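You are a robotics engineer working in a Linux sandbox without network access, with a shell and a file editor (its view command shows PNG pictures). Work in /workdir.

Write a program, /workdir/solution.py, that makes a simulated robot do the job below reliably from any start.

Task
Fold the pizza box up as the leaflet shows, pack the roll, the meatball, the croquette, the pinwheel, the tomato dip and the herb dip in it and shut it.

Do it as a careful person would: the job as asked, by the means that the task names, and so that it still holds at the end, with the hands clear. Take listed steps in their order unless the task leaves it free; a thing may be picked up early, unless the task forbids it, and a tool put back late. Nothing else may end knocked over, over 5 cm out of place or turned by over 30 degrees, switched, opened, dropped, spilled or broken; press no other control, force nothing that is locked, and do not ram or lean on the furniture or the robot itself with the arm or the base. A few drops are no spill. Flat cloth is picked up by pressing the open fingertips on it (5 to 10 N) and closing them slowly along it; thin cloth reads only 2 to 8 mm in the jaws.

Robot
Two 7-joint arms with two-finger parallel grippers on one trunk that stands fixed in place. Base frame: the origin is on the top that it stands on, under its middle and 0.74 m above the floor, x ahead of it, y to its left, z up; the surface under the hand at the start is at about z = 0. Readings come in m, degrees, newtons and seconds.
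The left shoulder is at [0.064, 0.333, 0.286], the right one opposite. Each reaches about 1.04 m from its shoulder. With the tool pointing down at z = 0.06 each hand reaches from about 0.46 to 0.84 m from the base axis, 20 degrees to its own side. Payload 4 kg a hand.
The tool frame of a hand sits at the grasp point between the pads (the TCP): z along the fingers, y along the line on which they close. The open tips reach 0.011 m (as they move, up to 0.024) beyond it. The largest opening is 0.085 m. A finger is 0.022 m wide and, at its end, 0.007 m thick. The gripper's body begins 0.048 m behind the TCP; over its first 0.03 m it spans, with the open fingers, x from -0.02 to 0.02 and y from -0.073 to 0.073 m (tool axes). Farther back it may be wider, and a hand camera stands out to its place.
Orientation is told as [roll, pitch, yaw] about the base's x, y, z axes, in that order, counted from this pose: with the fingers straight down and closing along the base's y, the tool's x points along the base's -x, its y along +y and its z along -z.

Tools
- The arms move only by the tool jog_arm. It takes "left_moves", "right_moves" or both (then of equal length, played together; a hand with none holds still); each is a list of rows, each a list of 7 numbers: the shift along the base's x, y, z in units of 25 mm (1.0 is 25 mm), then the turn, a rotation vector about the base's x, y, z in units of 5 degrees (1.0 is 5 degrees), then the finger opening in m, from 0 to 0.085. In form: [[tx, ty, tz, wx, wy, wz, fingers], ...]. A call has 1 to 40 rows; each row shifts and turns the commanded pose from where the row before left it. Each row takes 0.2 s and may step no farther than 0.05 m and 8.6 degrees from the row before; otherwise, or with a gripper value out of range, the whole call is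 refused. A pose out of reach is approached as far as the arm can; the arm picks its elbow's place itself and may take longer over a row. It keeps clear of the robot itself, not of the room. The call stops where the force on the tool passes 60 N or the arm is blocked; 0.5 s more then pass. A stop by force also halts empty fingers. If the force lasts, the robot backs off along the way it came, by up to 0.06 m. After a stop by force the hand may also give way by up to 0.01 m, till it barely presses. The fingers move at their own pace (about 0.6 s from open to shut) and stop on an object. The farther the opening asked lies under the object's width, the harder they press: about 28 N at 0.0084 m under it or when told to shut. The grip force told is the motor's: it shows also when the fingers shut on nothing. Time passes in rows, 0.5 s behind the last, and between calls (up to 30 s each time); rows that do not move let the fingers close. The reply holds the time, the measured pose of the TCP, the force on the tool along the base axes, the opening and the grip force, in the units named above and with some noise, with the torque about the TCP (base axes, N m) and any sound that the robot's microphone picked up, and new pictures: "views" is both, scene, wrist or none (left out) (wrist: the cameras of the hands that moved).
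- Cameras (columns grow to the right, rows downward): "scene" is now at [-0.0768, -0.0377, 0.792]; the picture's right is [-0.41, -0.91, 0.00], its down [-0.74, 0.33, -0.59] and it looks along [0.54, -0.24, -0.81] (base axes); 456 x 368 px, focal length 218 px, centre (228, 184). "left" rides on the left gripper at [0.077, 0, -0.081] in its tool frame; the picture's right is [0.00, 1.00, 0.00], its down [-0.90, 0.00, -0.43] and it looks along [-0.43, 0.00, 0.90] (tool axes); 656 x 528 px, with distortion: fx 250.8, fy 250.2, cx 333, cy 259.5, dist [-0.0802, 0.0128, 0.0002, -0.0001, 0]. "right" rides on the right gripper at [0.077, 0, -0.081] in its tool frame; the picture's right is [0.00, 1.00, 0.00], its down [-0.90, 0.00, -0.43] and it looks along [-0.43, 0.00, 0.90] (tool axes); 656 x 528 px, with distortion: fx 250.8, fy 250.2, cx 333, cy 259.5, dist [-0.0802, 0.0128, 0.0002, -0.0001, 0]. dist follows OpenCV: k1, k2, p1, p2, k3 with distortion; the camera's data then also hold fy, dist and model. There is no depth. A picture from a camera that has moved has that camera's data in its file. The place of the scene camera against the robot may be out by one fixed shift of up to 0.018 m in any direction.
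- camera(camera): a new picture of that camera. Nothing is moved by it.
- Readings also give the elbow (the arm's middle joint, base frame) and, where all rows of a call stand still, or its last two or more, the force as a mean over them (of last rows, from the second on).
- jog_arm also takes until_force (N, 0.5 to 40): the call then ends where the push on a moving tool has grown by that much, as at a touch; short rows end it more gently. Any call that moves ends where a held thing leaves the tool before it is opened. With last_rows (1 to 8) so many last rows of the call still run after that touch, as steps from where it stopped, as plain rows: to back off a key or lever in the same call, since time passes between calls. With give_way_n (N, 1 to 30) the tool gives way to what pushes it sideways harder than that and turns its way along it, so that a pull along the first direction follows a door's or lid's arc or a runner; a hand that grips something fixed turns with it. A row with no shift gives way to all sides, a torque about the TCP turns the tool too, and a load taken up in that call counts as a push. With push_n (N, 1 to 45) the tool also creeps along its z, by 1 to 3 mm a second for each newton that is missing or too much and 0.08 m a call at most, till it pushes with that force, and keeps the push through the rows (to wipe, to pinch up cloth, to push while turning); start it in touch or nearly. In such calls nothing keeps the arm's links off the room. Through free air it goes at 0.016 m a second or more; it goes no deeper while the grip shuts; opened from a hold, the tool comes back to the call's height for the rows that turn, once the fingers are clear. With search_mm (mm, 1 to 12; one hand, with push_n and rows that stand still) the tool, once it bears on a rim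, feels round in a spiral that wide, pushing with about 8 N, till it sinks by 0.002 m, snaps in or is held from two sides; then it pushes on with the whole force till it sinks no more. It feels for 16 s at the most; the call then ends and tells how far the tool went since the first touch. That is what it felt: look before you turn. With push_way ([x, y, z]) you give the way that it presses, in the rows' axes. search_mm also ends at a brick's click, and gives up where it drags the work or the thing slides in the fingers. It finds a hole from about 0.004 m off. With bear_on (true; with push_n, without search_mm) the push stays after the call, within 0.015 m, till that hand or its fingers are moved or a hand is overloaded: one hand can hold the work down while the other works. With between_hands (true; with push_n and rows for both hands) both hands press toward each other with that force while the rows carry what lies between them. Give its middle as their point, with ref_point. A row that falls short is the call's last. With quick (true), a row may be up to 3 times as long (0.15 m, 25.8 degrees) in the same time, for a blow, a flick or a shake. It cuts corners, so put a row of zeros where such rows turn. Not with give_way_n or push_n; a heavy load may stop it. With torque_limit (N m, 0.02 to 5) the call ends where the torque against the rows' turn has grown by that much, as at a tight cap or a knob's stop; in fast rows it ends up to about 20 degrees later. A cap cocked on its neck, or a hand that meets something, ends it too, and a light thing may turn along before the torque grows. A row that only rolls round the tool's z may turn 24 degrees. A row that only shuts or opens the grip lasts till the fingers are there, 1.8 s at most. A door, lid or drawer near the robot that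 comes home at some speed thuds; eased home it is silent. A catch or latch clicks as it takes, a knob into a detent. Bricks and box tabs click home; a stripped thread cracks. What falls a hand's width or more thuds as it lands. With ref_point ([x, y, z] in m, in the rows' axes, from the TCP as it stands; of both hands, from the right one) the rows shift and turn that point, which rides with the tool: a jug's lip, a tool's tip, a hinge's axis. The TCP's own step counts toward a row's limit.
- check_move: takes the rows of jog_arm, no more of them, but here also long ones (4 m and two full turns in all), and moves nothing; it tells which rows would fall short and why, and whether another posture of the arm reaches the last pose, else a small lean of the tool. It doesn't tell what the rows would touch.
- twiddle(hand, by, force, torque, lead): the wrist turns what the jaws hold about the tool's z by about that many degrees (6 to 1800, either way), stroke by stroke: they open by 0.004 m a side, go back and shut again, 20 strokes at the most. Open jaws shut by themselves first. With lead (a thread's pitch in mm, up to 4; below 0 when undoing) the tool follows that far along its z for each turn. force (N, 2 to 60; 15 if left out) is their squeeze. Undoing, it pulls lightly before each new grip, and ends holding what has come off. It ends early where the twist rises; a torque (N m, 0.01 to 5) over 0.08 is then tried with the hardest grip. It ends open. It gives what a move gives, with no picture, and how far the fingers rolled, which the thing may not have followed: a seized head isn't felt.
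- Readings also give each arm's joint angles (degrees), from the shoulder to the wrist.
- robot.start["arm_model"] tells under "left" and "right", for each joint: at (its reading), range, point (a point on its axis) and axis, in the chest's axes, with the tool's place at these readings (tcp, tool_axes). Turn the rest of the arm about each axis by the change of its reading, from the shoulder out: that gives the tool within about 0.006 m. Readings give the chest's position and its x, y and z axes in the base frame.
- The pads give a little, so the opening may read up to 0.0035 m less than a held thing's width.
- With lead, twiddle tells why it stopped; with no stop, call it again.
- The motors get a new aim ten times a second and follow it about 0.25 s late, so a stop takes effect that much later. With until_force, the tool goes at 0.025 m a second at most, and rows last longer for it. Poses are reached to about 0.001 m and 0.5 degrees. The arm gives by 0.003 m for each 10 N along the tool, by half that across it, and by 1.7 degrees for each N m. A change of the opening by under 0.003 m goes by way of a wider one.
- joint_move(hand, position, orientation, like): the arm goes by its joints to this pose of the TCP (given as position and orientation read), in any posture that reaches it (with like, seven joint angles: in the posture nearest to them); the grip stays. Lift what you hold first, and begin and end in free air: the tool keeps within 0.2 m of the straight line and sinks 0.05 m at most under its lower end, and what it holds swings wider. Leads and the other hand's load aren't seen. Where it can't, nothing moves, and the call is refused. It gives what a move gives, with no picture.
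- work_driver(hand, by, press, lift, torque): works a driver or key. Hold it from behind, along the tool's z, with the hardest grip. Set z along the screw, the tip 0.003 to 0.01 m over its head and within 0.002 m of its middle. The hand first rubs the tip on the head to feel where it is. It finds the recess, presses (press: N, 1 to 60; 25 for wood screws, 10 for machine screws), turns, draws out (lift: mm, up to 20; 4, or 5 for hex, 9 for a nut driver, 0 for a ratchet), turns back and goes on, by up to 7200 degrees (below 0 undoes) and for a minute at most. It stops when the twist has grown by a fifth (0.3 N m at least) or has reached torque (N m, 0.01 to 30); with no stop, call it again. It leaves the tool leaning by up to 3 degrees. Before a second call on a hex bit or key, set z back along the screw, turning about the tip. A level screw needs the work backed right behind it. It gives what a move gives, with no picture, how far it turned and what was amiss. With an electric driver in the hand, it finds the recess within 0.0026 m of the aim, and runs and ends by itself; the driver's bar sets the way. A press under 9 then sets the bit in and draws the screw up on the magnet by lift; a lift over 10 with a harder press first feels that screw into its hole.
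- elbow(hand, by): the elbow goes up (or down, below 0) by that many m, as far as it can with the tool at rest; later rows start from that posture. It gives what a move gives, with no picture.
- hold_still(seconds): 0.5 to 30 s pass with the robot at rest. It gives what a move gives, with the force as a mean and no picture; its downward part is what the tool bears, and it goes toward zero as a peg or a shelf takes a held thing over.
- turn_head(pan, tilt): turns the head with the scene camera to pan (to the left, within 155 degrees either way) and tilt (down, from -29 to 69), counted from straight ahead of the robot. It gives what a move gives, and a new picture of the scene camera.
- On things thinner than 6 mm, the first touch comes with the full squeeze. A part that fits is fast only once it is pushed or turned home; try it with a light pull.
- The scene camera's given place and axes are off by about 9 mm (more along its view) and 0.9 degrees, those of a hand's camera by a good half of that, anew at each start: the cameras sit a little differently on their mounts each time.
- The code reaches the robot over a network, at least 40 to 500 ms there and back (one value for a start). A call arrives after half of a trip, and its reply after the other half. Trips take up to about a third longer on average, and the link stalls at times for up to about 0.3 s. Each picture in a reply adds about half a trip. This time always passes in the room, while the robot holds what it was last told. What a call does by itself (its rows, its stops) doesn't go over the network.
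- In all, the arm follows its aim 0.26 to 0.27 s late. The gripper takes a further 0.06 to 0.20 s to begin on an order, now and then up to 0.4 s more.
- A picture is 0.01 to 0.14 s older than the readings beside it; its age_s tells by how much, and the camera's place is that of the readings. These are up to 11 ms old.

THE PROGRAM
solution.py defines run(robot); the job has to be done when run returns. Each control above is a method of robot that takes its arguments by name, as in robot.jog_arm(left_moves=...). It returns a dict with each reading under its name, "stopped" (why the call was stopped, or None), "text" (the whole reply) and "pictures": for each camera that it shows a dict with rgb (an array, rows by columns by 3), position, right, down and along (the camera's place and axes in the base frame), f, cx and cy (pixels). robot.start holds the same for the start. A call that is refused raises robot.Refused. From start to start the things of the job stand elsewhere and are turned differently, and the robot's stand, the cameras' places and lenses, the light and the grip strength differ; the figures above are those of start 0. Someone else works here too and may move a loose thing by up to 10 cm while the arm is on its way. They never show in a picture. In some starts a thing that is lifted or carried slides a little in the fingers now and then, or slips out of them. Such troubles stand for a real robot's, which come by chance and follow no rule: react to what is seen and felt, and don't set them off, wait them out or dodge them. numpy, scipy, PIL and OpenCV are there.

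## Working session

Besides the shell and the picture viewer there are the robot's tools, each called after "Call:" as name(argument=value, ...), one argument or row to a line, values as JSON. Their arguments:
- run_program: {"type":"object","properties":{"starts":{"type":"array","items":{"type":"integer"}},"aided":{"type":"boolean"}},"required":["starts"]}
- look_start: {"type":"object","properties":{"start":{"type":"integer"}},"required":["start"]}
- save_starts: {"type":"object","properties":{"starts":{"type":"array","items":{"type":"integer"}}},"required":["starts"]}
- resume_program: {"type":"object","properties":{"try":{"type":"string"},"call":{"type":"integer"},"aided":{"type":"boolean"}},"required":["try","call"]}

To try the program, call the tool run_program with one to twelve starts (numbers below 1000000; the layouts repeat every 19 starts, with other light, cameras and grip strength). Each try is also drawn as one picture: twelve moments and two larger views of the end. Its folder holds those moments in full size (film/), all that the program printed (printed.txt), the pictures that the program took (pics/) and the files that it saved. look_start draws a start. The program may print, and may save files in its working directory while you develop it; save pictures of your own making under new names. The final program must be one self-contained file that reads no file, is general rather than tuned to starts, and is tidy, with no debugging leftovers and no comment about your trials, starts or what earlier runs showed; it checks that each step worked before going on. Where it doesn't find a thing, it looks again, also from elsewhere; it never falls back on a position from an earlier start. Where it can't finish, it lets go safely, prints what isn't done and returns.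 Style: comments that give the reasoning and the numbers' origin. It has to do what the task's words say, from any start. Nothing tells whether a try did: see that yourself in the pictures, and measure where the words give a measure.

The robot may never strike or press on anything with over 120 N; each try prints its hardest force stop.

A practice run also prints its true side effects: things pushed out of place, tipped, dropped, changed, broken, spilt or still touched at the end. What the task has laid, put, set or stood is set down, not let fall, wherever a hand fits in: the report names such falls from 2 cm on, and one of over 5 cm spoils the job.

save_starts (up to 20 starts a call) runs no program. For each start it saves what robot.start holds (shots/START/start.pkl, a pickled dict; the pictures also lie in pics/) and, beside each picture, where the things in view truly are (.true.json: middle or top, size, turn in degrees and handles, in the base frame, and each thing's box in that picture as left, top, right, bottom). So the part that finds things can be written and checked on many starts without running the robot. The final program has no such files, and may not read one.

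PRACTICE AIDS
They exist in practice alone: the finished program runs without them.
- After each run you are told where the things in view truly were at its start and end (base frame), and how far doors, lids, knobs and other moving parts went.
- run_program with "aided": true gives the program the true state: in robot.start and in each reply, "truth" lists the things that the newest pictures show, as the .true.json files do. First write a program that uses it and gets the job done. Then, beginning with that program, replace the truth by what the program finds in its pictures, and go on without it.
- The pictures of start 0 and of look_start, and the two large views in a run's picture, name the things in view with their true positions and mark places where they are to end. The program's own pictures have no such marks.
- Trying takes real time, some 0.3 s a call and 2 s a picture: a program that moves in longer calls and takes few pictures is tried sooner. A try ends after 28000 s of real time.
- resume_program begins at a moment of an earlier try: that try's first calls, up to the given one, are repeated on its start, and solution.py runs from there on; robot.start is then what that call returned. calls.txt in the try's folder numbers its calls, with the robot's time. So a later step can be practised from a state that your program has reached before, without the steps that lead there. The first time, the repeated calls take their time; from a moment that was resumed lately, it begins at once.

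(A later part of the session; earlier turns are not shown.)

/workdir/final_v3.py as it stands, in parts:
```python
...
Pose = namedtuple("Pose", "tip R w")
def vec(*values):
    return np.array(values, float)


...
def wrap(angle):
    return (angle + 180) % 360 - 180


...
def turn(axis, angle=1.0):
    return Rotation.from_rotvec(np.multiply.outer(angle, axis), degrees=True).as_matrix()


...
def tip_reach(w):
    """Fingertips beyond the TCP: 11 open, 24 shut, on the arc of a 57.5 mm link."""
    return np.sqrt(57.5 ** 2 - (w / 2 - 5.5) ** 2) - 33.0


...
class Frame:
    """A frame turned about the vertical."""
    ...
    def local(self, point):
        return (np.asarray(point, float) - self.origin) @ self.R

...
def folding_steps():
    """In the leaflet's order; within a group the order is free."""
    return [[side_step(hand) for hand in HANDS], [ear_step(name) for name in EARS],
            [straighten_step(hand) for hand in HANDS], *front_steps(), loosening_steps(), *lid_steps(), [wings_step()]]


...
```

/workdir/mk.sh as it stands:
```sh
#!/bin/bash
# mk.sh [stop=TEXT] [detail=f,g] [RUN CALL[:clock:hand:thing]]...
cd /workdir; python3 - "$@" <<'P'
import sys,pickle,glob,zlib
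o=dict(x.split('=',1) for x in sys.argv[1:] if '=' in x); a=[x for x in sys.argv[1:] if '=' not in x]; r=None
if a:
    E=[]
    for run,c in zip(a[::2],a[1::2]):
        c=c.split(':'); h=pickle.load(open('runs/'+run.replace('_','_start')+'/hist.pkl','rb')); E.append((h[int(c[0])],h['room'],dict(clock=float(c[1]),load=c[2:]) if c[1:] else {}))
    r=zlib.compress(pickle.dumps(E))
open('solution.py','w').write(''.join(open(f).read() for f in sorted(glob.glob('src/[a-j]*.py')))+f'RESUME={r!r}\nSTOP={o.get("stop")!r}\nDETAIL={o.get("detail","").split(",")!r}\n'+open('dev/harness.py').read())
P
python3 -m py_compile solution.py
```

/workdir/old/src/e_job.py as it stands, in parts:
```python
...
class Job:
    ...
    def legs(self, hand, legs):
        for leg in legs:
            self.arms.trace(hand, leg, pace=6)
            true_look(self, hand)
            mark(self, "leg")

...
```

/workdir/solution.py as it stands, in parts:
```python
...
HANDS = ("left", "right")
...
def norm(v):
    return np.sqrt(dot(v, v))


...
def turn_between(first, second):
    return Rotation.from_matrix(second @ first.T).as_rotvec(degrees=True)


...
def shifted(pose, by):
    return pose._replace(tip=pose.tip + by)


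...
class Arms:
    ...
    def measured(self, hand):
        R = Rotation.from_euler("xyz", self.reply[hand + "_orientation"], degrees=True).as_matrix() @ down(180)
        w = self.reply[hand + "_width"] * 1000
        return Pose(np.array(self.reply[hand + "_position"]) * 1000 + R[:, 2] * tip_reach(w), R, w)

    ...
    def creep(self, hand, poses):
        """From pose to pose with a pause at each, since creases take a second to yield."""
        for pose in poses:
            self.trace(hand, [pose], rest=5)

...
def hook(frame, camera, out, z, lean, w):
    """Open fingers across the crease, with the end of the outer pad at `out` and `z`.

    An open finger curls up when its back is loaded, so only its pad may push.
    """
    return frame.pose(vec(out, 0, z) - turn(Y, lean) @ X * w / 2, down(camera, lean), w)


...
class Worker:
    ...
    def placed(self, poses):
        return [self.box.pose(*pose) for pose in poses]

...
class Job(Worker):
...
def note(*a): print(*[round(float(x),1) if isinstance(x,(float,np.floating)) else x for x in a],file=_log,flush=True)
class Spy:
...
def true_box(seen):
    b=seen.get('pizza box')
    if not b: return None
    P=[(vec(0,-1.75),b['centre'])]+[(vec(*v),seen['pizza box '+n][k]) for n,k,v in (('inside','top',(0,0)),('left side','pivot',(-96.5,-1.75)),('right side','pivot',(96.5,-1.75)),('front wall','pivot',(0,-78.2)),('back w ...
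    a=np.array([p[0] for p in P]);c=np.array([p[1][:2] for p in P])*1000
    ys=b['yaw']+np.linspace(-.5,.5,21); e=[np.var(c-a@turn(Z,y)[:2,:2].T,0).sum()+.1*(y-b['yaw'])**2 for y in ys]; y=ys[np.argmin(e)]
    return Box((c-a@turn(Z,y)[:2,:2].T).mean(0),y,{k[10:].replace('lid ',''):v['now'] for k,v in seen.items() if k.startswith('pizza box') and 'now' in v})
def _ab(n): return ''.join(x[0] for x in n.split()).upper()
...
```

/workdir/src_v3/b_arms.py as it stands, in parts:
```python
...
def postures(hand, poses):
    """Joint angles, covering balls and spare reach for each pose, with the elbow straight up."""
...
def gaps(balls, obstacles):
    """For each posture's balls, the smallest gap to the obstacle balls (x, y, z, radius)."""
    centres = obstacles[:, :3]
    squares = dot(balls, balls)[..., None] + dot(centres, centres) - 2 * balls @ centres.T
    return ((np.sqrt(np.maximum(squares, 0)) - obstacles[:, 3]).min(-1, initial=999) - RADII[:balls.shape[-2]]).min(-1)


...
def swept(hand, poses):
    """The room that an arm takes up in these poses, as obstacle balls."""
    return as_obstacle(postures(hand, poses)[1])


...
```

View /workdir/v1.png

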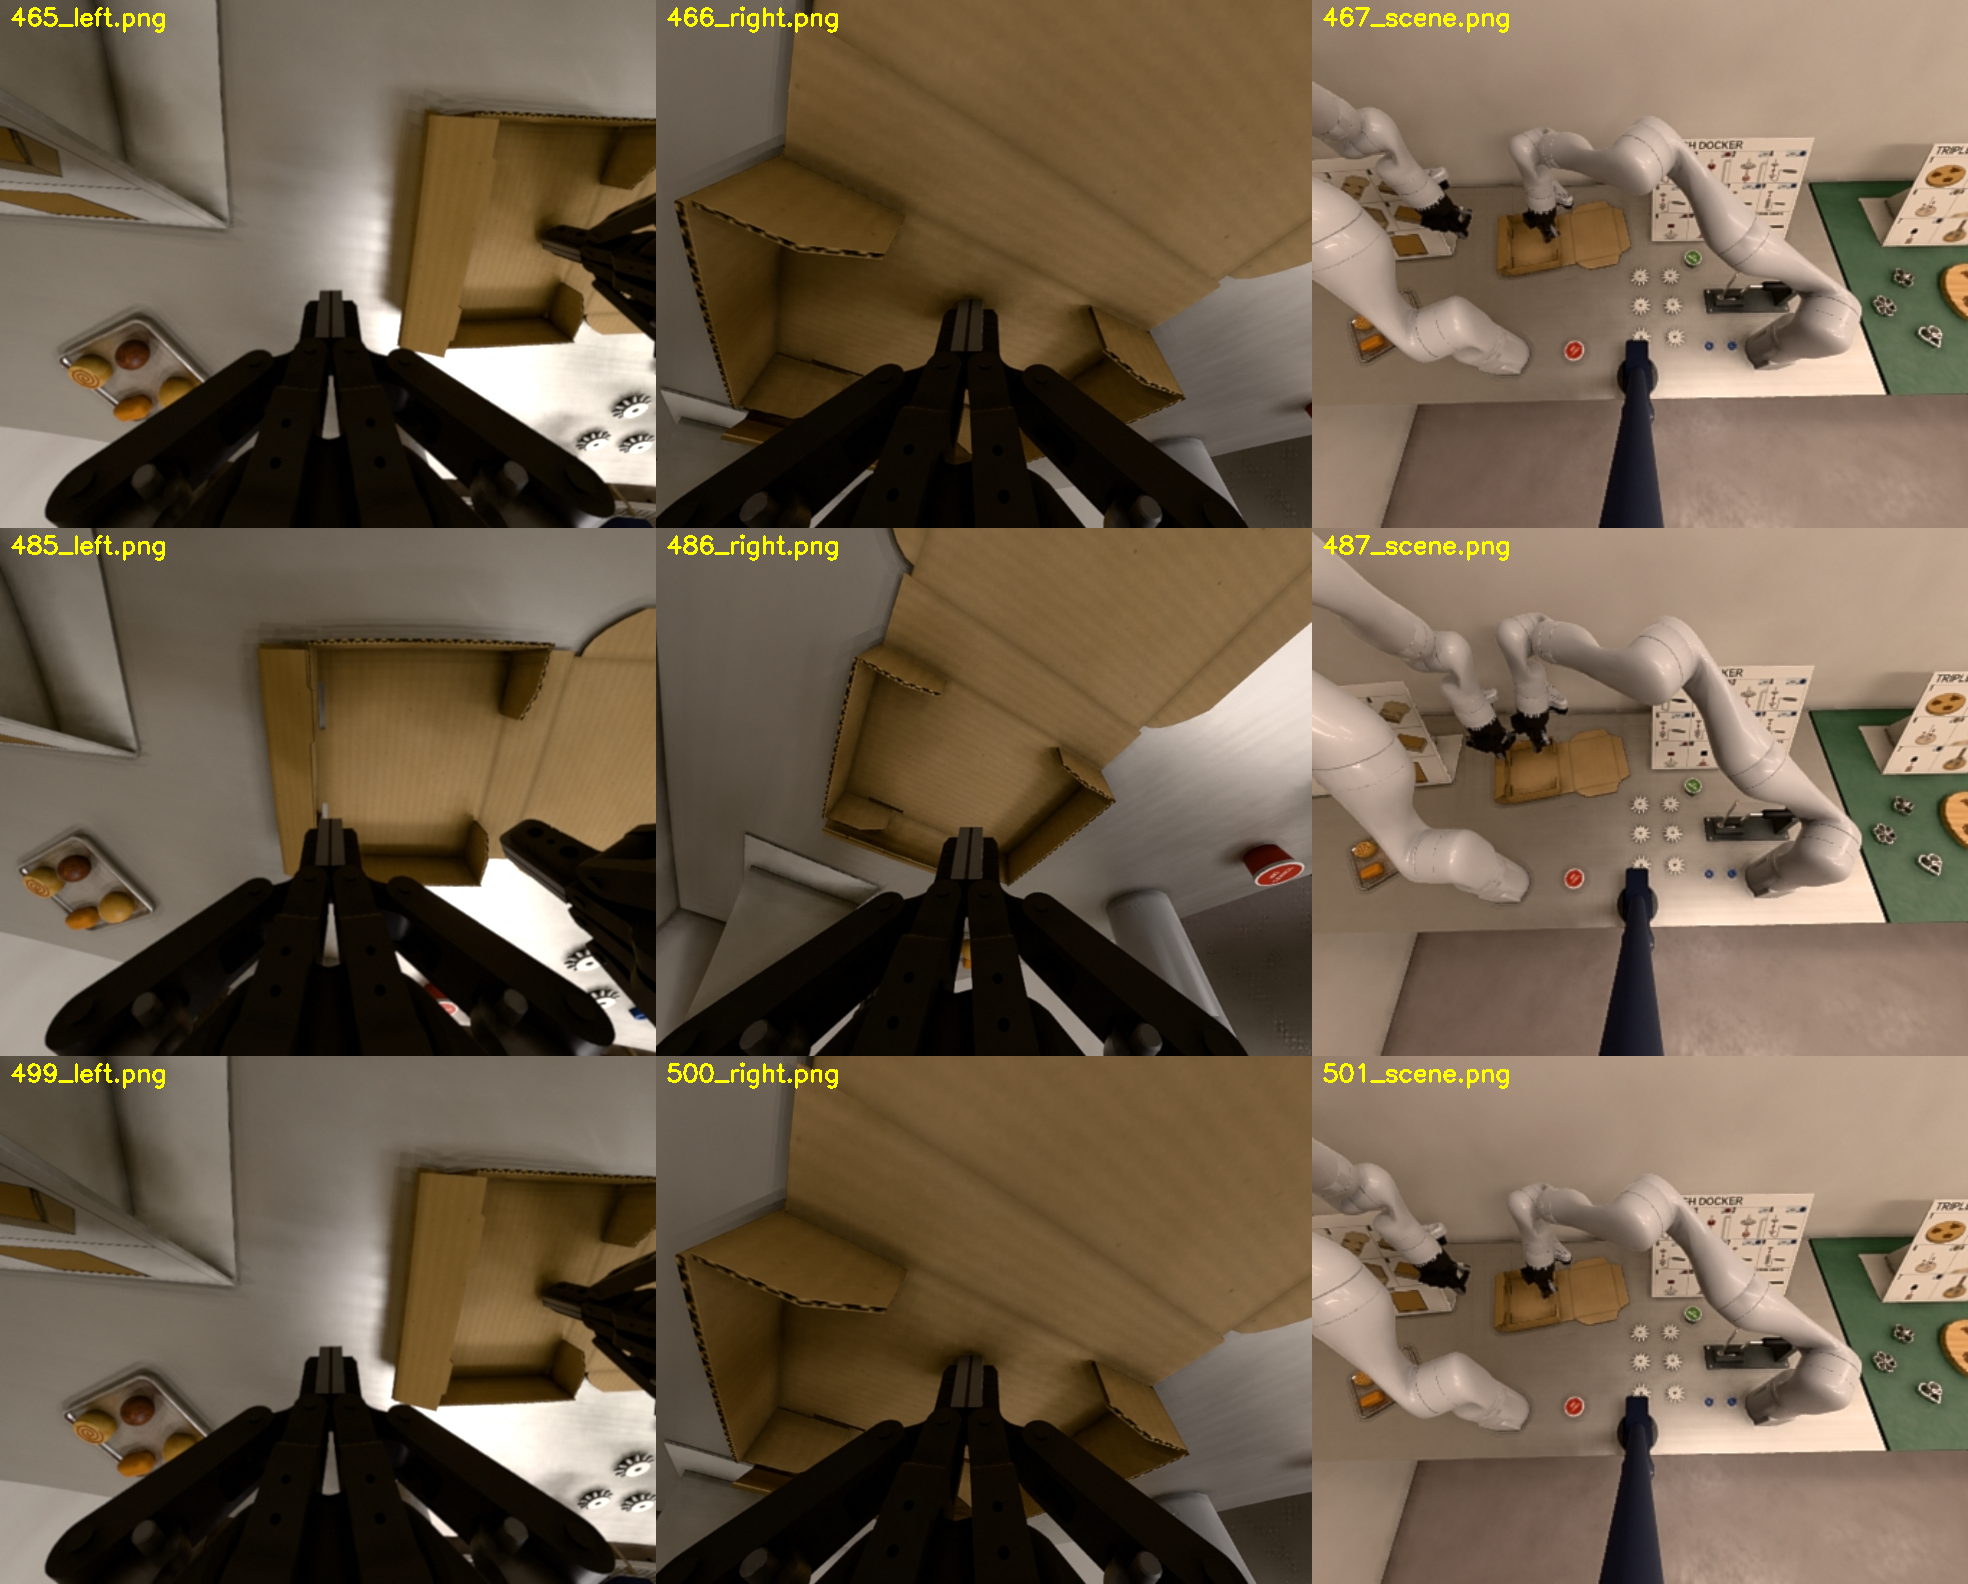

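```bash
cd /workdir && cat runs/092_start316/pics/466_right.json; echo; grep -n "^def \|^class \|^[A-Z_]* = " src/a_geometry.py src/b_arms.py | cut -c1-170; sed -n 1,100p src/b_arms.py
```

```text
{"position": [0.4713, 0.2064, 0.0898], "right": [-0.7495, -0.6616, -0.0233], "down": [-0.5349, 0.5844, 0.6101], "along": [-0.3901, 0.4697, -0.7919], "f": 250.8, "cx": 333.0, "cy": 259.5, "fy": 250.2, "dist": [-0.0802, 0.0128, 0.0002, -0.0001, 0], "model": "radial", "age_s": 0.046}
src/a_geometry.py:18:class Failed(Exception):
src/a_geometry.py:22:class Blocked(Failed):
src/a_geometry.py:28:HANDS = ("left", "right")
src/a_geometry.py:29:OTHER = {"left": "right", "right": "left"}
src/a_geometry.py:30:OPEN = 85.0
src/a_geometry.py:38:def vec(*values):
src/a_geometry.py:42:def sind(angle):
src/a_geometry.py:46:def cosd(angle):
src/a_geometry.py:50:def dot(a, b):
src/a_geometry.py:54:def norm(v):
src/a_geometry.py:58:def unit(v):
src/a_geometry.py:62:def wrap(angle):
src/a_geometry.py:66:def azimuth(v):
src/a_geometry.py:70:def turn(axis, angle=1.0):
src/a_geometry.py:74:def turn_between(first, second):
src/a_geometry.py:78:def down(camera, lean=0.0, toward=0.0):
src/a_geometry.py:83:def tip_reach(w):
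src/a_geometry.py:88:def tcp_of(pose):
src/a_geometry.py:92:def with_opening(pose, w):
src/a_geometry.py:97:def shifted(pose, by):
src/a_geometry.py:101:def raised(pose, z):
src/a_geometry.py:106:def blend(a, b, t):
src/a_geometry.py:110:def stack(poses):
src/a_geometry.py:114:def disc(radius):
src/a_geometry.py:118:class Frame:
src/b_arms.py:5:SIDE = {"left": 1, "right": -1}
src/b_arms.py:6:SHOULDER = {hand: vec(60, 330 * SIDE[hand], 285.8) for hand in HANDS}
src/b_arms.py:7:JOINT_LIMITS = vec(170, 121, 170, 144, 165, 115, 163)
src/b_arms.py:11:FINGER_BALLS = np.array([(0, 4, .5, 13, 11), (0, 5, .5, -6, 13), (0, 16, .5, -26, 17),
src/b_arms.py:13:HAND_BALLS = np.vstack([FINGER_BALLS, FINGER_BALLS * vec(1, -1, -1, 1, 1),
src/b_arms.py:16:FOREARM_SHARES = np.linspace(0, 6 / 7, 7)[:, None]
src/b_arms.py:17:UPPER_ARM_SHARES = np.linspace(.4, .88, 5)[:, None]
src/b_arms.py:18:RADII = np.r_[HAND_BALLS[:, 4], [48] * len(FOREARM_SHARES), [52] * len(UPPER_ARM_SHARES)]
src/b_arms.py:21:BODY = np.array([(60, 330 * s, z, r) for s in (1, -1)
src/b_arms.py:27:def hand_balls(pose):
src/b_arms.py:35:def link_balls(hand, elbow, pose):
src/b_arms.py:43:def postures(hand, poses):
src/b_arms.py:64:def arm_at(hand, joints, w):
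src/b_arms.py:75:def gaps(balls, obstacles):
src/b_arms.py:82:def as_obstacle(balls):
src/b_arms.py:86:def swept(hand, poses):
src/b_arms.py:91:class Arms:
# ---------------------------------------------------------------- the arms

# From robot.start["arm_model"] with all joints at zero: a ball shoulder, an elbow and a ball wrist.
UPPER_ARM, FOREARM, WRIST_TO_TCP = 420.8, 314.3, 309.5
SIDE = {"left": 1, "right": -1}
SHOULDER = {hand: vec(60, 330 * SIDE[hand], 285.8) for hand in HANDS}
JOINT_LIMITS = vec(170, 121, 170, 144, 165, 115, 163)

# Balls that cover a hand, as seen by the other hand's camera:
# x, y, the share of the opening that adds to y, z from the TCP when shut, radius.
FINGER_BALLS = np.array([(0, 4, .5, 13, 11), (0, 5, .5, -6, 13), (0, 16, .5, -26, 17),
                         (0, 34, .27, -45, 17), (0, 48, .1, -64, 16)])
HAND_BALLS = np.vstack([FINGER_BALLS, FINGER_BALLS * vec(1, -1, -1, 1, 1),
                        [(0, 0, 0, -68, 30), (0, 0, 0, -100, 41), (77, 0, 0, -92, 30), (55, 0, 0, -125, 25)],
                        [(0, 0, 0, z, 46) for z in (-140, -182, -225, -267, -WRIST_TO_TCP)]])
FOREARM_SHARES = np.linspace(0, 6 / 7, 7)[:, None]
UPPER_ARM_SHARES = np.linspace(.4, .88, 5)[:, None]
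RADII = np.r_[HAND_BALLS[:, 4], [48] * len(FOREARM_SHARES), [52] * len(UPPER_ARM_SHARES)]

# Balls (x, y, z, radius) that cover the arms' feet, the head's post with its foot, and the head.
BODY = np.array([(60, 330 * s, z, r) for s in (1, -1)
                 for z, r in ((0, 50), (45, 50), (90, 50), (135, 50), (180, 50), (230, 55), (286, 66))]
                + [(0, 0, 0, 57), (0, 0, 45, 57), (0, 0, 85, 50), (58, 0, 103, 30), (-100, 0, 790, 100)]
                + [(-5 - .14 * h, 0, 100 + h, 30) for h in range(0, 640, 40)], float)


def hand_balls(pose):
    x, y, share, z, _ = HAND_BALLS.T
    w = np.asarray(pose.w)[..., None]
    pulled_back = (tip_reach(0) - tip_reach(w)) * np.abs(2 * share)
    local = np.stack(np.broadcast_arrays(x, y + share * w, z - pulled_back), -1)
    return tcp_of(pose)[..., None, :] + local @ np.swapaxes(pose.R, -1, -2)


def link_balls(hand, elbow, pose):
    """The middles of the balls that cover an arm; their radii are RADII."""
    on_hand = hand_balls(pose)
    elbow, wrist = elbow[..., None, :], on_hand[..., -1:, :]
    return np.concatenate([on_hand, elbow + FOREARM_SHARES * (wrist - elbow),
                           SHOULDER[hand] + UPPER_ARM_SHARES * (elbow - SHOULDER[hand])], -2)


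def postures(hand, poses):
    """Joint angles, covering balls and spare reach for each pose, with the elbow straight up."""
    poses = stack(poses)
    shoulder, side, tool = SHOULDER[hand], SIDE[hand], poses.R[..., 2]
    wrist = tcp_of(poses) - WRIST_TO_TCP * tool
    span, line = norm(wrist - shoulder), unit(wrist - shoulder)
    along = (UPPER_ARM ** 2 - FOREARM ** 2 + span ** 2) / (2 * span)
    off = np.sqrt(np.maximum(UPPER_ARM ** 2 - along ** 2, 1))
    elbow = shoulder + along[..., None] * line + off[..., None] * unit(Z - line * line[..., 2:])
    upper, fore = unit(elbow - shoulder), unit(wrist - elbow)
    hinge, wrist_hinge = unit(np.cross(Z, line)), unit(np.cross(fore, tool))

    def angle(a, b, axis):
        return np.degrees(np.arctan2(dot(np.cross(a, b), axis), dot(a, b)))

    joints = np.stack([-side * angle(Y, hinge, Z), angle(Z, upper, hinge), 0 * span, angle(upper, fore, hinge),
                       side * angle(hinge, wrist_hinge, fore), angle(fore, tool, wrist_hinge),
                       side * angle(wrist_hinge, -poses.R[..., 1], tool)], -1)
    return joints, link_balls(hand, elbow, poses), UPPER_ARM + FOREARM - span


def arm_at(hand, joints, w):
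    """Forward kinematics: the elbow's place and the hand's pose."""
    q = joints * vec(-SIDE[hand], 1, SIDE[hand], 1, SIDE[hand], 1, SIDE[hand]) + vec(0, 0, 0, 0, 0, 0, 180)
    upper = Rotation.from_euler("ZY", q[..., :2], degrees=True).as_matrix()
    fore = upper @ Rotation.from_euler("ZY", q[..., 2:4], degrees=True).as_matrix()
    tool = fore @ Rotation.from_euler("ZYZ", q[..., 4:], degrees=True).as_matrix()
    elbow = SHOULDER[hand] + UPPER_ARM * upper[..., 2]
    tip = elbow + FOREARM * fore[..., 2] + (WRIST_TO_TCP + tip_reach(w)) * tool[..., 2]
    return elbow, Pose(tip, tool, w + 0 * tip[..., 0])


def gaps(balls, obstacles):
    """For each posture's balls, the smallest gap to the obstacle balls (x, y, z, radius)."""
    centres = obstacles[:, :3]
    squares = dot(balls, balls)[..., None] + dot(centres, centres) - 2 * balls @ centres.T
    return ((np.sqrt(np.maximum(squares, 0)) - obstacles[:, 3]).min(-1, initial=999) - RADII[:balls.shape[-2]]).min(-1)


def as_obstacle(balls):
    return np.c_[balls.reshape(-1, 3), np.resize(RADII[:balls.shape[-2]], balls.size // 3)]


def swept(hand, poses):
    """The room that an arm takes up in these poses, as obstacle balls."""
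    return as_obstacle(postures(hand, poses)[1])


class Arms:
    """Moves the two arms and keeps track of the poses that they were told."""

    def __init__(self, robot, room):
        self.robot = robot
        self.room = room
        self.reply = robot.start
        self.told = {hand: self.measured(hand) for hand in HANDS}
        self.unreached = {hand: [] for hand in HANDS}  # Poses near which the arm fell short against expectation.
        self.clicks = 0
```

```bash
cd /workdir && sed -n 100,147p src/b_arms.py; cat > t316.py <<'E'
import json,sys
from final_v3 import *
np.set_printoptions(precision=1,suppress=True,linewidth=200)
def pose(n,h):
    c=json.load(open(f'runs/092_start316/pics/{n}_{h}.json'))
    C=np.array([c['right'],c['down'],c['along']]).T
    T=np.array([[0,1,0],[-.9026,0,-.4305],[-.4305,0,.9026]]).T
    R=Rotation.from_matrix(C@T.T).as_matrix()
    tcp=np.array(c['position'])*1000-R@vec(77,0,-81)
    return Pose(tcp+R[:,2]*tip_reach(0),R,0.)
step=[s for g in folding_steps() for s in g if 'roll' in s.name][0]
for nl,nr in((396,397),(465,466),(499,500),(532,533)):
    L,Rr=pose(nl,'left'),pose(nr,'right')
    for route in step.routes:
        p=route.legs[0][0]; M=L.R@p.R.T; yaw=np.degrees(np.arctan2(M[1,0],M[0,0]))
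        if abs(wrap(yaw+170))<20: break
    o=L.tip-turn(Z,yaw)@p.tip; box=Frame(o[:2],yaw)
    print(nl,o[:2],round(yaw,1),'holder',box.local(Rr.tip),'lean',round(np.degrees(np.arccos(-Rr.R[2,2]))),postures('right',Rr)[0])
    P=[box.pose(*q) for q in route.legs[0]+route.legs[1]]
    print('  ',gaps(postures('left',P)[1],swept('right',[Rr])))
print(postures('left',P)[0][10:15])
E
python t316.py
```

```text
        self.clicks = 0
        self.load = None  # While a thing is carried: the hand, the thing's name and the pose where it was taken.

    def measured(self, hand):
        R = Rotation.from_euler("xyz", self.reply[hand + "_orientation"], degrees=True).as_matrix() @ down(180)
        w = self.reply[hand + "_width"] * 1000
        return Pose(np.array(self.reply[hand + "_position"]) * 1000 + R[:, 2] * tip_reach(w), R, w)

    def joints(self, hand):
        return np.array(self.reply[hand + "_joint angles"])

    def force(self, hand):
        return np.array(self.reply[hand + "_contact_force"])

    def elbow(self, hand):
        return np.array(self.reply[hand + "_elbow"]) * 1000

    def balls(self, hand):
        return as_obstacle(link_balls(hand, self.elbow(hand), self.measured(hand)))

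    def ease(self, hand, poses, avoid=None, bent=12):
        """For each pose the smallest margin, mm or about as many degrees, to any limit or obstacle."""
        joints, balls, spare = postures(hand, poses)
        margins = [((JOINT_LIMITS - np.abs(joints)) * vec(1, 1, 1, 4, 1, 2, 1)).min(-1),
                   (self.room.clearance(balls) - RADII).min(-1),
                   # A nearly straight wrist or elbow makes the joints race.
                   2 * (joints[..., 5] - bent), spare - 12]
        margins += [norm((balls - postures(hand, pose)[1]) * vec(1, 1, .3)).max(-1) - 15
                    for pose in self.unreached[hand]]
        return np.min(margins + ([] if avoid is None else [gaps(balls, avoid)]), 0)

    def send(self, paths, **options):
        """One call with a pose for each row. Returns why it stopped, if it did."""
        for hand, path in paths.items():
            options[hand + "_moves"] = [
                np.r_[(tcp_of(pose) - tcp_of(last)) / 25, turn_between(last.R, pose.R) / 5,
                      np.clip(pose.w, 0, OPEN) / 1000].tolist() for last, pose in zip([self.told[hand]] + path, path)]
        self.reply = self.robot.jog_arm(**options)
        self.told.update({hand: path[-1] for hand, path in paths.items()})
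        self.clicks += sum(heard.count("click") for heard in re.findall("heard:.*", self.reply["text"]))
        short = "out of reach" in self.reply["text"]
        # Rows count from the commanded pose, which a stop sets back to where the hands are.
        for hand in HANDS if self.reply["stopped"] else paths if short else ():
            self.told[hand] = with_opening(self.measured(hand), self.told[hand].w)
            if hand + " hand out of reach" in self.reply["text"]:
                self.unreached[hand].append(self.told[hand])
        return self.reply["stopped"] or ("a pose was out of reach" if short else None)
Traceback (most recent call last):
  File "/workdir/t316.py", line 15, in <module>
    p=route.legs[0][0]; M=L.R@p.R.T; yaw=np.degrees(np.arctan2(M[1,0],M[0,0]))
      ^^^^^^^^^^
AttributeError: 'str' object has no attribute 'legs'
```

```bash
cd /workdir && sed -i "s/for route in step.routes:/for route in step.routes['left']:/" t316.py && python t316.py
```

```text
396 [400.7 305.4] -170.4 holder [39.8 24.5  3.2] lean 13 [ 65.7  57.    0.   69.4   7.7  41.5 149.6]
   [109.   88.2  72.2  46.4  33.8  24.2  18.6  15.1  17.2  22.6  26.8  17.7  23.1  41.7  75.7  74.1  56.1  37.4  61.7  43.9  32.2  30.6  32.4]
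465 [400.3 313.8] -168.8 holder [-1.5 34.   3.1] lean 12 [ 54.9  66.8   0.   46.1 -12.8  63.5 -97.9]
   [120.   91.7  73.4  42.1  25.3  11.7   2.6  -4.1  -0.6   8.3  14.9   0.3   6.4  34.2  76.9  78.6  55.   31.7  61.5  39.6  24.1  21.5  23.5]
499 [401.7 319.6] -168.5 holder [-1.1 33.9  3.1] lean 12 [ 55.   67.5   0.   44.5 -12.9  64.1 -98.2]
   [120.5  92.2  73.9  42.6  25.8  12.1   3.1  -3.7  -0.2   8.7  15.3   0.7   6.9  34.9  77.4  78.8  55.5  32.1  61.7  40.1  24.6  21.9  23.9]
532 [402.6 324.2] -168.2 holder [-2.  33.2  3.2] lean 12 [ 55.2  68.8   0.   41.5 -12.7  66.  -98.5]
   [119.5  91.2  73.   41.7  24.9  11.3   2.2  -4.5  -0.9   8.   14.5  -0.    6.1  33.9  76.4  78.3  54.6  31.2  61.3  39.2  23.7  21.1  23.2]
[[ -8.4  32.7   0.  127.3   0.   20.   -3.3]
 [ -6.4  31.    0.  126.8   0.   22.3  -5.4]
 [ -7.1  24.4   0.  124.7  -0.   31.   -4.7]
 [-11.7  20.3   0.  122.9  -0.   36.8  -0.1]
 [-40.8  29.6   0.  116.8 -32.7  54.   53.3]]
```

```bash
cd /workdir && ls src; sed -n 1,135p src/h_*.py; grep -n "class Route" -A14 src/g_steps.py; grep -n "class Step" -A20 src/g_steps.py
```

```text
a_geometry.py
b_arms.py
c_box.py
d_sight.py
e_things.py
f_room.py
g_steps.py
h_plan.py
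i_worker.py
j_job.py
k_run.py
# ---------------------------------------------------------------- where to do each step

NEEDED = 10.0  # The margin that a plan leaves, since the box creeps by some mm under each fold.
AMPLE = 25.0
Choice = namedtuple("Choice", "margin hand route helps")


def choices(arms, step, box, avoid):
    """For each hand and route, the margin with which the step can be done, and that of each help."""
    beside = np.inf
    if step.action == "pack":
        avoid = box.balls()
    if step.source is not None:
        # The hand, 65 to each side, has to get down to the thing beside the leaning lid.
        beside = norm(avoid[:, :2] - step.source[:2]).min(initial=np.inf) - 65
    ranked = [(min(beside, *(arms.ease(hand, box.pose(*keys), avoid).min() for keys in step.key_poses[route])),
               hand, route) for hand in HANDS for route in step.routes[hand]]
    helpers = {}
    for ease, hand, route in sorted(ranked, key=lambda entry: -entry[0]):
        helps = []
        for phase, poses in enumerate(step.help_poses if ease > 0 else ()):
            if (hand, phase) not in helpers:
                poses = box.pose(*poses)
                # A hand that holds the card down needs table under it, and an arm that isn't soft from stretching.
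                backed = np.minimum(arms.room.inside(arms.room.table, poses.tip) - 10,
                                    (800 - norm((poses.tip - SHOULDER[OTHER[hand]])[..., :2])) / 3)
                backed[poses.tip[..., 2] > 15] = np.inf
                helpers[hand, phase] = (np.minimum(arms.ease(OTHER[hand], poses, avoid), backed).min(-1),
                                        postures(OTHER[hand], poses)[1])
            margins, balls = helpers[hand, phase]
            margins = np.where(step.fitting[route][phase], margins, -99)
            margins[margins > 0] = np.minimum(margins[margins > 0], gaps(
                balls[margins > 0], swept(hand, box.pose(*step.key_poses[route][phase]))).min(-1))
            helps.append(margins)
        yield ease, Choice(min([ease] + [margins.max() for margins in helps]), hand, route, helps)


def best_margin(arms, step, box, avoid):
    best = -99.0
    for ease, choice in choices(arms, step, box, avoid):
        best = max(best, choice.margin)
        if best >= min(ease, AMPLE):
            break
    return best


class Ways:
    """The places to which the box can be slid from where it stands, and the ways there."""

    def __init__(self, room, box, avoid):
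        self.room, self.avoid = room, avoid
        points = box.at((0, 0), 0).points()
        cells = np.round(points / (22, 22, 30))
        self.points = np.vstack([points[np.unique(cells, axis=0, return_index=True)[1]], *box.at((0, 0), 0).outlines()])
        # A flat blank offers no hold to turn it by.
        turns = np.arange(0, 360, 6) if wall_grips(box) else [0]
        start = vec(*box.origin[:2], box.yaw)
        axes = [np.arange(low + (value - low) % 20, high, 20) for value, low, high in
                zip(start, np.minimum(start[:2] - 1, (120, -520)), np.maximum(start[:2] + 1, (540, 520)))]
        self.nodes = np.stack(np.meshgrid(*axes, box.yaw + np.array(turns), indexing="ij"), -1)
        numbers = np.arange(self.nodes.size // 3).reshape(self.nodes.shape[:3])
        self.spaces = np.concatenate([self.space(sheet.reshape(-1, 3)) for sheet in self.nodes])
        self.nodes = self.nodes.reshape(-1, 3)
        first = self.nearest(start)
        costs = 1 + np.maximum(20 - self.spaces, 0) ** 2 / 16
        costs[self.spaces < min(self.spaces[first], 4) - 4] = np.inf
        padded = np.pad(np.pad(numbers, [(1, 1), (1, 1), (0, 0)], "edge"), [(0, 0), (0, 0), (1, 1)], "wrap")
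        links = []
        for shift in list(itertools.product((0, 1, 2), repeat=3))[:13]:
            a, b = numbers.ravel(), padded[tuple(slice(k, k + n) for k, n in zip(shift, numbers.shape))].ravel()
            usable = np.isfinite(costs[a] + costs[b]) & (a != b) & (len(turns) > 1 or shift[2] == 1)
            a, b = a[usable], b[usable]
            links.append((self.apart(self.nodes[a], self.nodes[b]) * (costs[a] + costs[b]) / 2, a, b))
        lengths, a, b = map(np.concatenate, zip(*links))
        graph = sparse.csr_matrix((lengths, (a, b)), (len(costs),) * 2)
        self.lengths, self.before = dijkstra(graph, directed=False, indices=first, return_predecessors=True)

    @staticmethod
    def apart(a, b):
        """Between places (x, y, yaw); a degree moves the card by about 2.5."""
        return np.hypot(norm((a - b)[..., :2]), 2.5 * wrap((a - b)[..., 2]))

    def nearest(self, place):
        return np.argmin(self.apart(self.nodes, place))

    def space(self, places):
        """For each place, how far the card is from all else and from hanging too far over the table's edge."""
        points = self.points @ np.swapaxes(turn(Z, places[:, 2]), 1, 2) + (places * vec(1, 1, 0))[:, None]
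        low, high = points[:, self.points[:, 2] < 45], points[:, self.points[:, 2] > 25]
        spaces = [self.room.space(low), self.room.clearance(high), self.room.inside(self.room.table, low) + 110,
                  self.room.inside(self.room.table, np.stack([places, points.mean(1)], 1)) - 65]
        spaces += [norm((low - ball[:3])[..., :2]) - ball[3] for ball in self.avoid]
        return np.hstack(spaces).min(1)

    def between(self, a, b):
        return np.linspace(a, np.r_[b[:2], a[2] + wrap(b[2] - a[2])], int(self.apart(a, b) / 8) + 2)

    def to(self, goal):
        """Close places along a way to the goal that runs straight wherever there is room."""
        chain = [self.nearest(goal)]
        if np.isinf(self.lengths[chain[0]]):
            raise Failed("no free way for the box")
        while self.before[chain[0]] >= 0:
            chain.insert(0, self.before[chain[0]])
        stops, way, here = np.vstack([self.nodes[chain], goal]), [self.nodes[chain[:1]]], 0
        spaces = np.minimum(self.space(stops), 18)
        while here < len(stops) - 1:
            straight = (k for k in range(len(stops) - 1, here + 1, -1)
                        if self.space(self.between(stops[here], stops[k])).min() > spaces[here:k + 1].min() - 1)
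            there = next(straight, here + 1)
            way.append(self.between(stops[here], stops[there])[1:])
            here = there
        return np.vstack(way)


def wall_grips(box):
    """Ways to take hold of the walls that stand upright, in the box's own frame."""
    walls = [name for name in SIDES if box.folds[name] > 65] + ["front wall"] * int(box.folds["inner wall"] > 80)
    return [BLANK.crease(name, along).pose((-3.4 * (name == "front wall"), 0, 15 + lean / 5),
                                           down(camera, lean, toward), 26 + 80 * abs(cosd(box.folds[name])))
            for name in walls for along in (0, -45, 45) for camera in (90, 270)
            for lean, toward in ((0, 0), (20, 90), (20, 270))]


def run_at(arms, groups, box, avoid, needed=NEEDED):
    """The steps that can be done one after the other with the box at this place, and a score for the place."""
    done, least = [], AMPLE
    for group in groups:
        margins = np.array([best_margin(arms, step, box, avoid) for step in group])
        if group[-1].action == "shut_lid":
            # The box isn't to be moved once it is packed.
            margins[:] = margins.min()
        able = margins >= needed
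        done += [step for step, can in zip(group, able) if can]
        least = margins[able].min(initial=least)
27:class Route:
28-    """One way for the working hand to do a step: lists of poses, and what they were made from."""
29-
30-    def __init__(self, *legs, crease=None, camera=None, grip=None):
31-        self.legs, self.crease, self.camera, self.grip = legs, crease, camera, grip
32-
33-
34-class Step:
35-    """A piece of work.
36-
37-    action: the name of the method of Job that does it. routes: a list of them, or one list for each hand.
38-    helps: what the other hand may do meanwhile, as a list of choices for the whole route or as one list for each leg;
39-    a choice is a list of poses. folds: how the card is expected to rest afterwards. hover: a safe height.
40-    subject: the panel or thing that is worked on. source: the point from which a thing has to be fetched.
41-    """
34:class Step:
35-    """A piece of work.
36-
37-    action: the name of the method of Job that does it. routes: a list of them, or one list for each hand.
38-    helps: what the other hand may do meanwhile, as a list of choices for the whole route or as one list for each leg;
39-    a choice is a list of poses. folds: how the card is expected to rest afterwards. hover: a safe height.
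40-    subject: the panel or thing that is worked on. source: the point from which a thing has to be fetched.
41-    """
42-
43-    def __init__(self, name, action, routes, helps, folds, hover=HOVER, subject=None, source=None):
44-        self.name, self.action, self.helps, self.folds = name, action, helps, folds
45-        self.hover, self.subject, self.source = hover, subject, source
46-        self.routes = routes if isinstance(routes, dict) else dict.fromkeys(HANDS, routes)
47-        self.help_poses = [stack([stack(poses + [raised(poses[0], hover)]) for poses in choices]) for choices in helps]
48-        self.key_poses, self.fitting = {}, {}
49-        for route in set(sum(self.routes.values(), [])):
50-            legs = [[raised(leg[0], hover), raised(leg[-1], hover)] + leg for leg in route.legs]
51-            self.key_poses[route] = [thinned(leg) for leg in (legs if len(helps) > 1 else [sum(legs, [])])]
52-            # Whether the two hands keep clear of each other doesn't depend on where the box stands.
53-            self.fitting[route] = [gaps(hand_balls(choices), as_obstacle(hand_balls(keys))).min(-1) > 0
54-                                   for choices, keys in zip(self.help_poses, self.key_poses[route])]
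```

```bash
cd /workdir && sed -n 135,215p src/h_plan.py; grep -n "def thinned" -A12 src/g_steps.py; sed -n '/    def do(self, step)/,$p' src/j_job.py
```

```text
        least = margins[able].min(initial=least)
        if not able.all():
            return done, len(done) + .4 * np.clip(1 + (margins[~able] - needed) / 60, 0, 1).mean() + .4 * least / AMPLE
        for step in group:
            box = box.folded(step.folds)
    return done, len(done) + .4 * least / AMPLE


def next_station(arms, groups, box, avoid):
    """The best place that the box can be slid to, the way there and the steps that can be done there."""
    ways, tried, random = Ways(arms.room, box, avoid), {}, np.random.default_rng(0)
    places = ways.nodes
    free = np.flatnonzero(np.isfinite(ways.lengths) & (ways.spaces > 12))
    for _ in range(8):
        # Random places first, then ever closer neighbours of the best.
        for count, parents, spread in ((160, 0, 0), (10, 6, 80), (10, 3, 45), (10, 2, 30), (10, 1, 30)):
            best = sorted(tried, key=lambda node: -tried[node][1])[:parents]
            for near in [free[ways.apart(places[free], places[node]) < spread] for node in best] or [free]:
                for node in random.permutation(np.setdiff1d(near, list(tried)))[:count]:
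                    steps, score = run_at(arms, groups, box.at(places[node, :2], places[node, 2]), avoid)
                    score += min(ways.spaces[node], 30) / 150 - min(ways.lengths[node], 3000) / 10000
                    tried[node] = steps, score + bool(steps)
        node = max(tried, key=lambda node: tried[node][1], default=None)
        if node is not None and tried[node][0]:
            return box.at(places[node, :2], places[node, 2]), ways.to(places[node]), tried[node][0]
    raise Failed("there is no place where the arms can " + groups[0][0].name)


def plan_stations(arms, groups, box, avoid):
    """Places for the box, each with the way there and as long a run of steps as the two arms can do there."""
    # The blank may lie partly under an arm's foot, where it can't be folded.
    free = min(norm(box.points() - ball[:3]).min() - ball[3] for ball in BODY) > 0
    steps = run_at(arms, groups, box, avoid, NEEDED if len(groups) > 1 else 2)[0] if free else []
    stations = [(box, vec(*box.origin[:2], box.yaw)[None], steps)]
    while True:
        box, _, steps = stations[-1]
        for step in steps:
            box = box.folded(step.folds)
        groups = [rest for rest in ([step for step in group if step not in steps] for group in groups) if rest]
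        if not groups:
            return stations
        stations.append(next_station(arms, groups, box, avoid))


18:def thinned(poses):
19-    """Enough of the poses to tell the room that they need."""
20-    kept = []
21-    for pose in poses[-1:] + poses:
22-        if all(norm(pose.tip - other.tip) + 4 * norm(turn_between(pose.R, other.R)) > 40 for other in kept):
23-            kept.append(pose)
24-    return stack(kept)
25-
26-
27-class Route:
28-    """One way for the working hand to do a step: lists of poses, and what they were made from."""
29-
30-    def __init__(self, *legs, crease=None, camera=None, grip=None):
    def do(self, step):
        self.hover = step.hover
        getattr(self, step.action)(step)
        self.done.append(step.name)
        self.tries = 0
```

```bash
cd /workdir && cat > sq.sh <<'E'
#!/bin/bash
cd /workdir; ./mk.sh; cat sq_base.py sq_body.py >> solution.py; python -m py_compile solution.py
E
chmod +x sq.sh; cat > sq_base.py <<'E'

def run(robot):
    spy=Spy(robot); j=spy.job=Job(spy); arms=j.arms; hand='left'; j.holder='right'
    def T(tag=''):
        spy.seen={}
        for c in HANDS: spy.camera(camera=c)
        F={k[10:].replace('lid ',''):v['now'] for k,v in spy.seen.items() if k.startswith('pizza box') and 'now' in v}
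        note('  ',tag,*[f'{_ab(n)}={F[n]:.0f}' for n in ('front wall','wall top','inner wall','back wall','left front ear','right front ear') if n in F],'G',arms.reply[hand+'_grip_force'])
    T(); spy.camera(camera='scene'); j.box=true_box(spy.seen)
    step=[s for g in j.folding for s in g if 'roll' in s.name][0]
    route=min(step.routes[hand],key=lambda r:norm(turn_between(j.box.pose(*r.legs[0][0]).R,arms.measured(hand).R)))
    def jaws(*points,lean=0): return j.placed([hook(route.crease, route.camera, out, z, lean, w) for out, z, w in points])
    arms.told[hand]=jaws((1,12,10))[0]; arms.told['right']=shifted(arms.told['right'],-16*Z)
    body(j,arms,hand,jaws,T,step)
E
cat > sq_body.py <<'E'
def body(j,arms,hand,jaws,T,step):
    for z in np.arange(14, 30, 2):
        arms.creep(hand, jaws((-3, z, 0))); T()
        if arms.measured(hand).w < 11: break
E
./sq.sh; ls dev; ls *.py | tr '\n' ' '
```

```text
e1.py
e2.py
e3.py
e4.py
e5.py
e6.py
e7.py
e8.py
harness.py
lay.py
lib.py
s1.py
x.py
x1.py
dl.py e1.py ed.py final_v1.py final_v2.py final_v3.py fw.py g.py geo.py k0.py last.py maps.py mont.py mp.py off.py offl.py solution.py sq_base.py sq_body.py t1.py t10.py t11.py t12.py t13.py t14.py t15.py t16.py t17.py t18.py t19.py t2.py t20.py t21.py t22.py t23.py t24.py t25.py t26.py t27.py t28.py t29.py t3.py t30.py t31.py t316.py t32.py t33.py t34.py t35.py t36.py t37.py t38.py t39.py t4.py t40.py t41.py t42.py t43.py t5.py t6.py t7.py t8.py t9.py tab.py vl.py vo.py vs.py vt.py 
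```

Call:
resume_program(
  try="092_start316",
  call=404,
  aided=true,
)

```text
start 316: the program ran to its end; ended at 814 s after 27 calls; force stops 0; side effects: pizza box is still touched; pizza box front is still touched; pizza box inner is still touched; picture: runs/094_start316/film.png
truly, at the start (base frame, m): pizza box middle [0.216, 0.422, 0.002], turned -86.0 degrees; roll middle [0.143, 0.63, 0.019], turned -59.0 degrees; pizza box inside top [0.218, 0.422, 0.003], turned -86.0 degrees; meatball middle [0.201, 0.673, 0.019], turned -59.0 degrees; croquette middle [0.095, 0.695, 0.017], turned -59.0 degrees; pinwheel middle [0.153, 0.737, 0.014], turned -59.0 degrees; tomato dip middle [0.065, 0.16, 0.015], turned 136.0 degrees; herb dip middle [0.161, 0.19, 0.015], turned 155.0 degrees; baking tray middle [0.148, 0.684, 0.006], turned 36.0 degrees; pin wheel middle [0.28, -0.01, 0.006], turned 145.0 degrees; pin wheel middle [0.28, -0.1, 0.006], turned 134.0 degrees; pin wheel middle [0.19, -0.01, 0.006], turned 123.0 degrees; pizza box left front ear middle [0.11, 0.531, 0.002], turned to 0.0 degrees (shut 90.0, open 0.0); pin wheel middle [0.19, -0.1, 0.006], turned 112.0 degrees; pizza box left side middle [0.208, 0.538, 0.002], turned to 0.0 degrees (shut 90.0, open 0.0); dough docker leaflet middle [0.499, -0.26, 0.133], turned -90.0 degrees
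truly, at the end (base frame, m): pizza box middle [0.4, 0.313, 0.009], turned -169.0 degrees; roll middle [0.143, 0.63, 0.019], turned -59.0 degrees; pizza box inside top [0.4, 0.311, 0.01], turned -169.0 degrees; meatball middle [0.201, 0.673, 0.019], turned -59.0 degrees; croquette middle [0.095, 0.695, 0.017], turned -59.0 degrees; pinwheel middle [0.153, 0.737, 0.014], turned -59.0 degrees; tomato dip middle [0.065, 0.16, 0.015], turned 136.0 degrees; herb dip middle [0.329, -0.169, 0.015], turned 50.0 degrees; pizza box inner wall middle [0.389, 0.373, 0.051], turned to 91.1 degrees (shut 90.0, open 0.0); pizza box wall top middle [0.385, 0.391, 0.059], turned to 39.5 degrees (shut 90.0, open 0.0); pizza box front wall middle [0.385, 0.39, 0.036], turned to 77.4 degrees (shut 90.0, open 0.0); pizza box right back ear middle [0.342, 0.226, 0.021], turned to 91.3 degrees (shut 90.0, open 0.0); pizza box right side middle [0.306, 0.293, 0.029], turned to 91.8 degrees (shut 90.0, open 0.0); pizza box right front ear middle [0.317, 0.37, 0.035], turned to 89.1 degrees (shut 90.0, open 0.0); pizza box left front ear middle [0.457, 0.396, 0.035], turned to 89.1 degrees (shut 90.0, open 0.0); pizza box back wall middle [0.418, 0.218, 0.002], turned to 5.8 degrees (shut 90.0, open 0.0)
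truly, parts that move: pizza box left front ear turns from 90 (shut) to 0 (open) degrees: 0 at the start, -77.7 to 172 on the way, 89.1 at the end; pizza box left side turns from 90 (shut) to 0 (open) degrees: 0 at the start, 0 to 160.4 on the way, 91.5 at the end; pizza box back wall turns from 90 (shut) to 0 (open) degrees: -0 at the start, -0.1 to 5.8 on the way, 5.8 at the end; pizza box lid turns from 90 (shut) to 0 (open) degrees: 0 at the start, -0.1 to 0 on the way, -0.1 at the end; pizza box right back ear turns from 90 (shut) to 0 (open) degrees: 0 at the start, -77.4 to 172 on the way, 91.3 at the end; pizza box right lid wing turns from 90 (shut) to 0 (open) degrees: 0 at the start, 0 to 0.1 on the way, 0 at the end; pizza box right side turns from 90 (shut) to 0 (open) degrees: 0 at the start, 0 to 160.3 on the way, 91.8 at the end; pizza box left back ear turns from 90 (shut) to 0 (open) degrees: 0 at the start, -77.6 to 171.7 on the way, 91 at the end
```

```bash
cd /workdir; cat runs/094_start316/log.txt | sed 's/  */ /g' | cut -c1-150; grep -ln "plan_stations" *.py dev/*.py
```

```text
 FW=80 WT=48 IW=86 BW=1 LFE=89 RFE=89 G 18.4
-#4 796s body l[ 1.5 -67.6 13.2] w37.6 F[-0.1 8. -4.7] H32 
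 FW=80 WT=45 IW=88 BW=1 LFE=89 RFE=89 G 17.1
-#7 798s body l[ 1.3 -67.8 14.6] w37.4 F[ 0.2 7.8 -5. ] H33 
 FW=79 WT=44 IW=89 BW=2 LFE=89 RFE=89 G 17.5
-#10 801s body l[ 1.5 -67.9 16.9] w37.4 F[-0.8 7.6 -6.2] H33 
 FW=79 WT=43 IW=90 BW=3 LFE=89 RFE=89 G 16.1
-#13 803s body l[ 1.5 -67.8 18.4] w37.4 F[-1.1 5.1 -4.7] H34 
 FW=79 WT=42 IW=90 BW=3 LFE=89 RFE=89 G 16.6
-#16 806s body l[ 1.7 -67.1 20.6] w37.4 F[-1.2 6.3 -6.7] H35 
 FW=78 WT=41 IW=90 BW=4 LFE=89 RFE=89 G 16.3
-#19 808s body l[ 1.9 -67.1 22.7] w37.4 F[-0.6 8. -5.8] H36 
 FW=78 WT=40 IW=91 BW=5 LFE=89 RFE=89 G 16.7
-#22 811s body l[ 1.9 -67.3 23.6] w37.4 F[-1.7 7.4 -6.1] H36 
 FW=78 WT=40 IW=91 BW=5 LFE=89 RFE=89 G 17.0
-#25 813s body l[ 2. -67.2 25.7] w37.4 F[-1.5 8.7 -7.7] H36 
 FW=77 WT=40 IW=91 BW=6 LFE=89 RFE=89 G 16.9
final_v1.py
final_v2.py
final_v3.py
solution.py
t12.py
t27.py
t34.py
dev/harness.py
```

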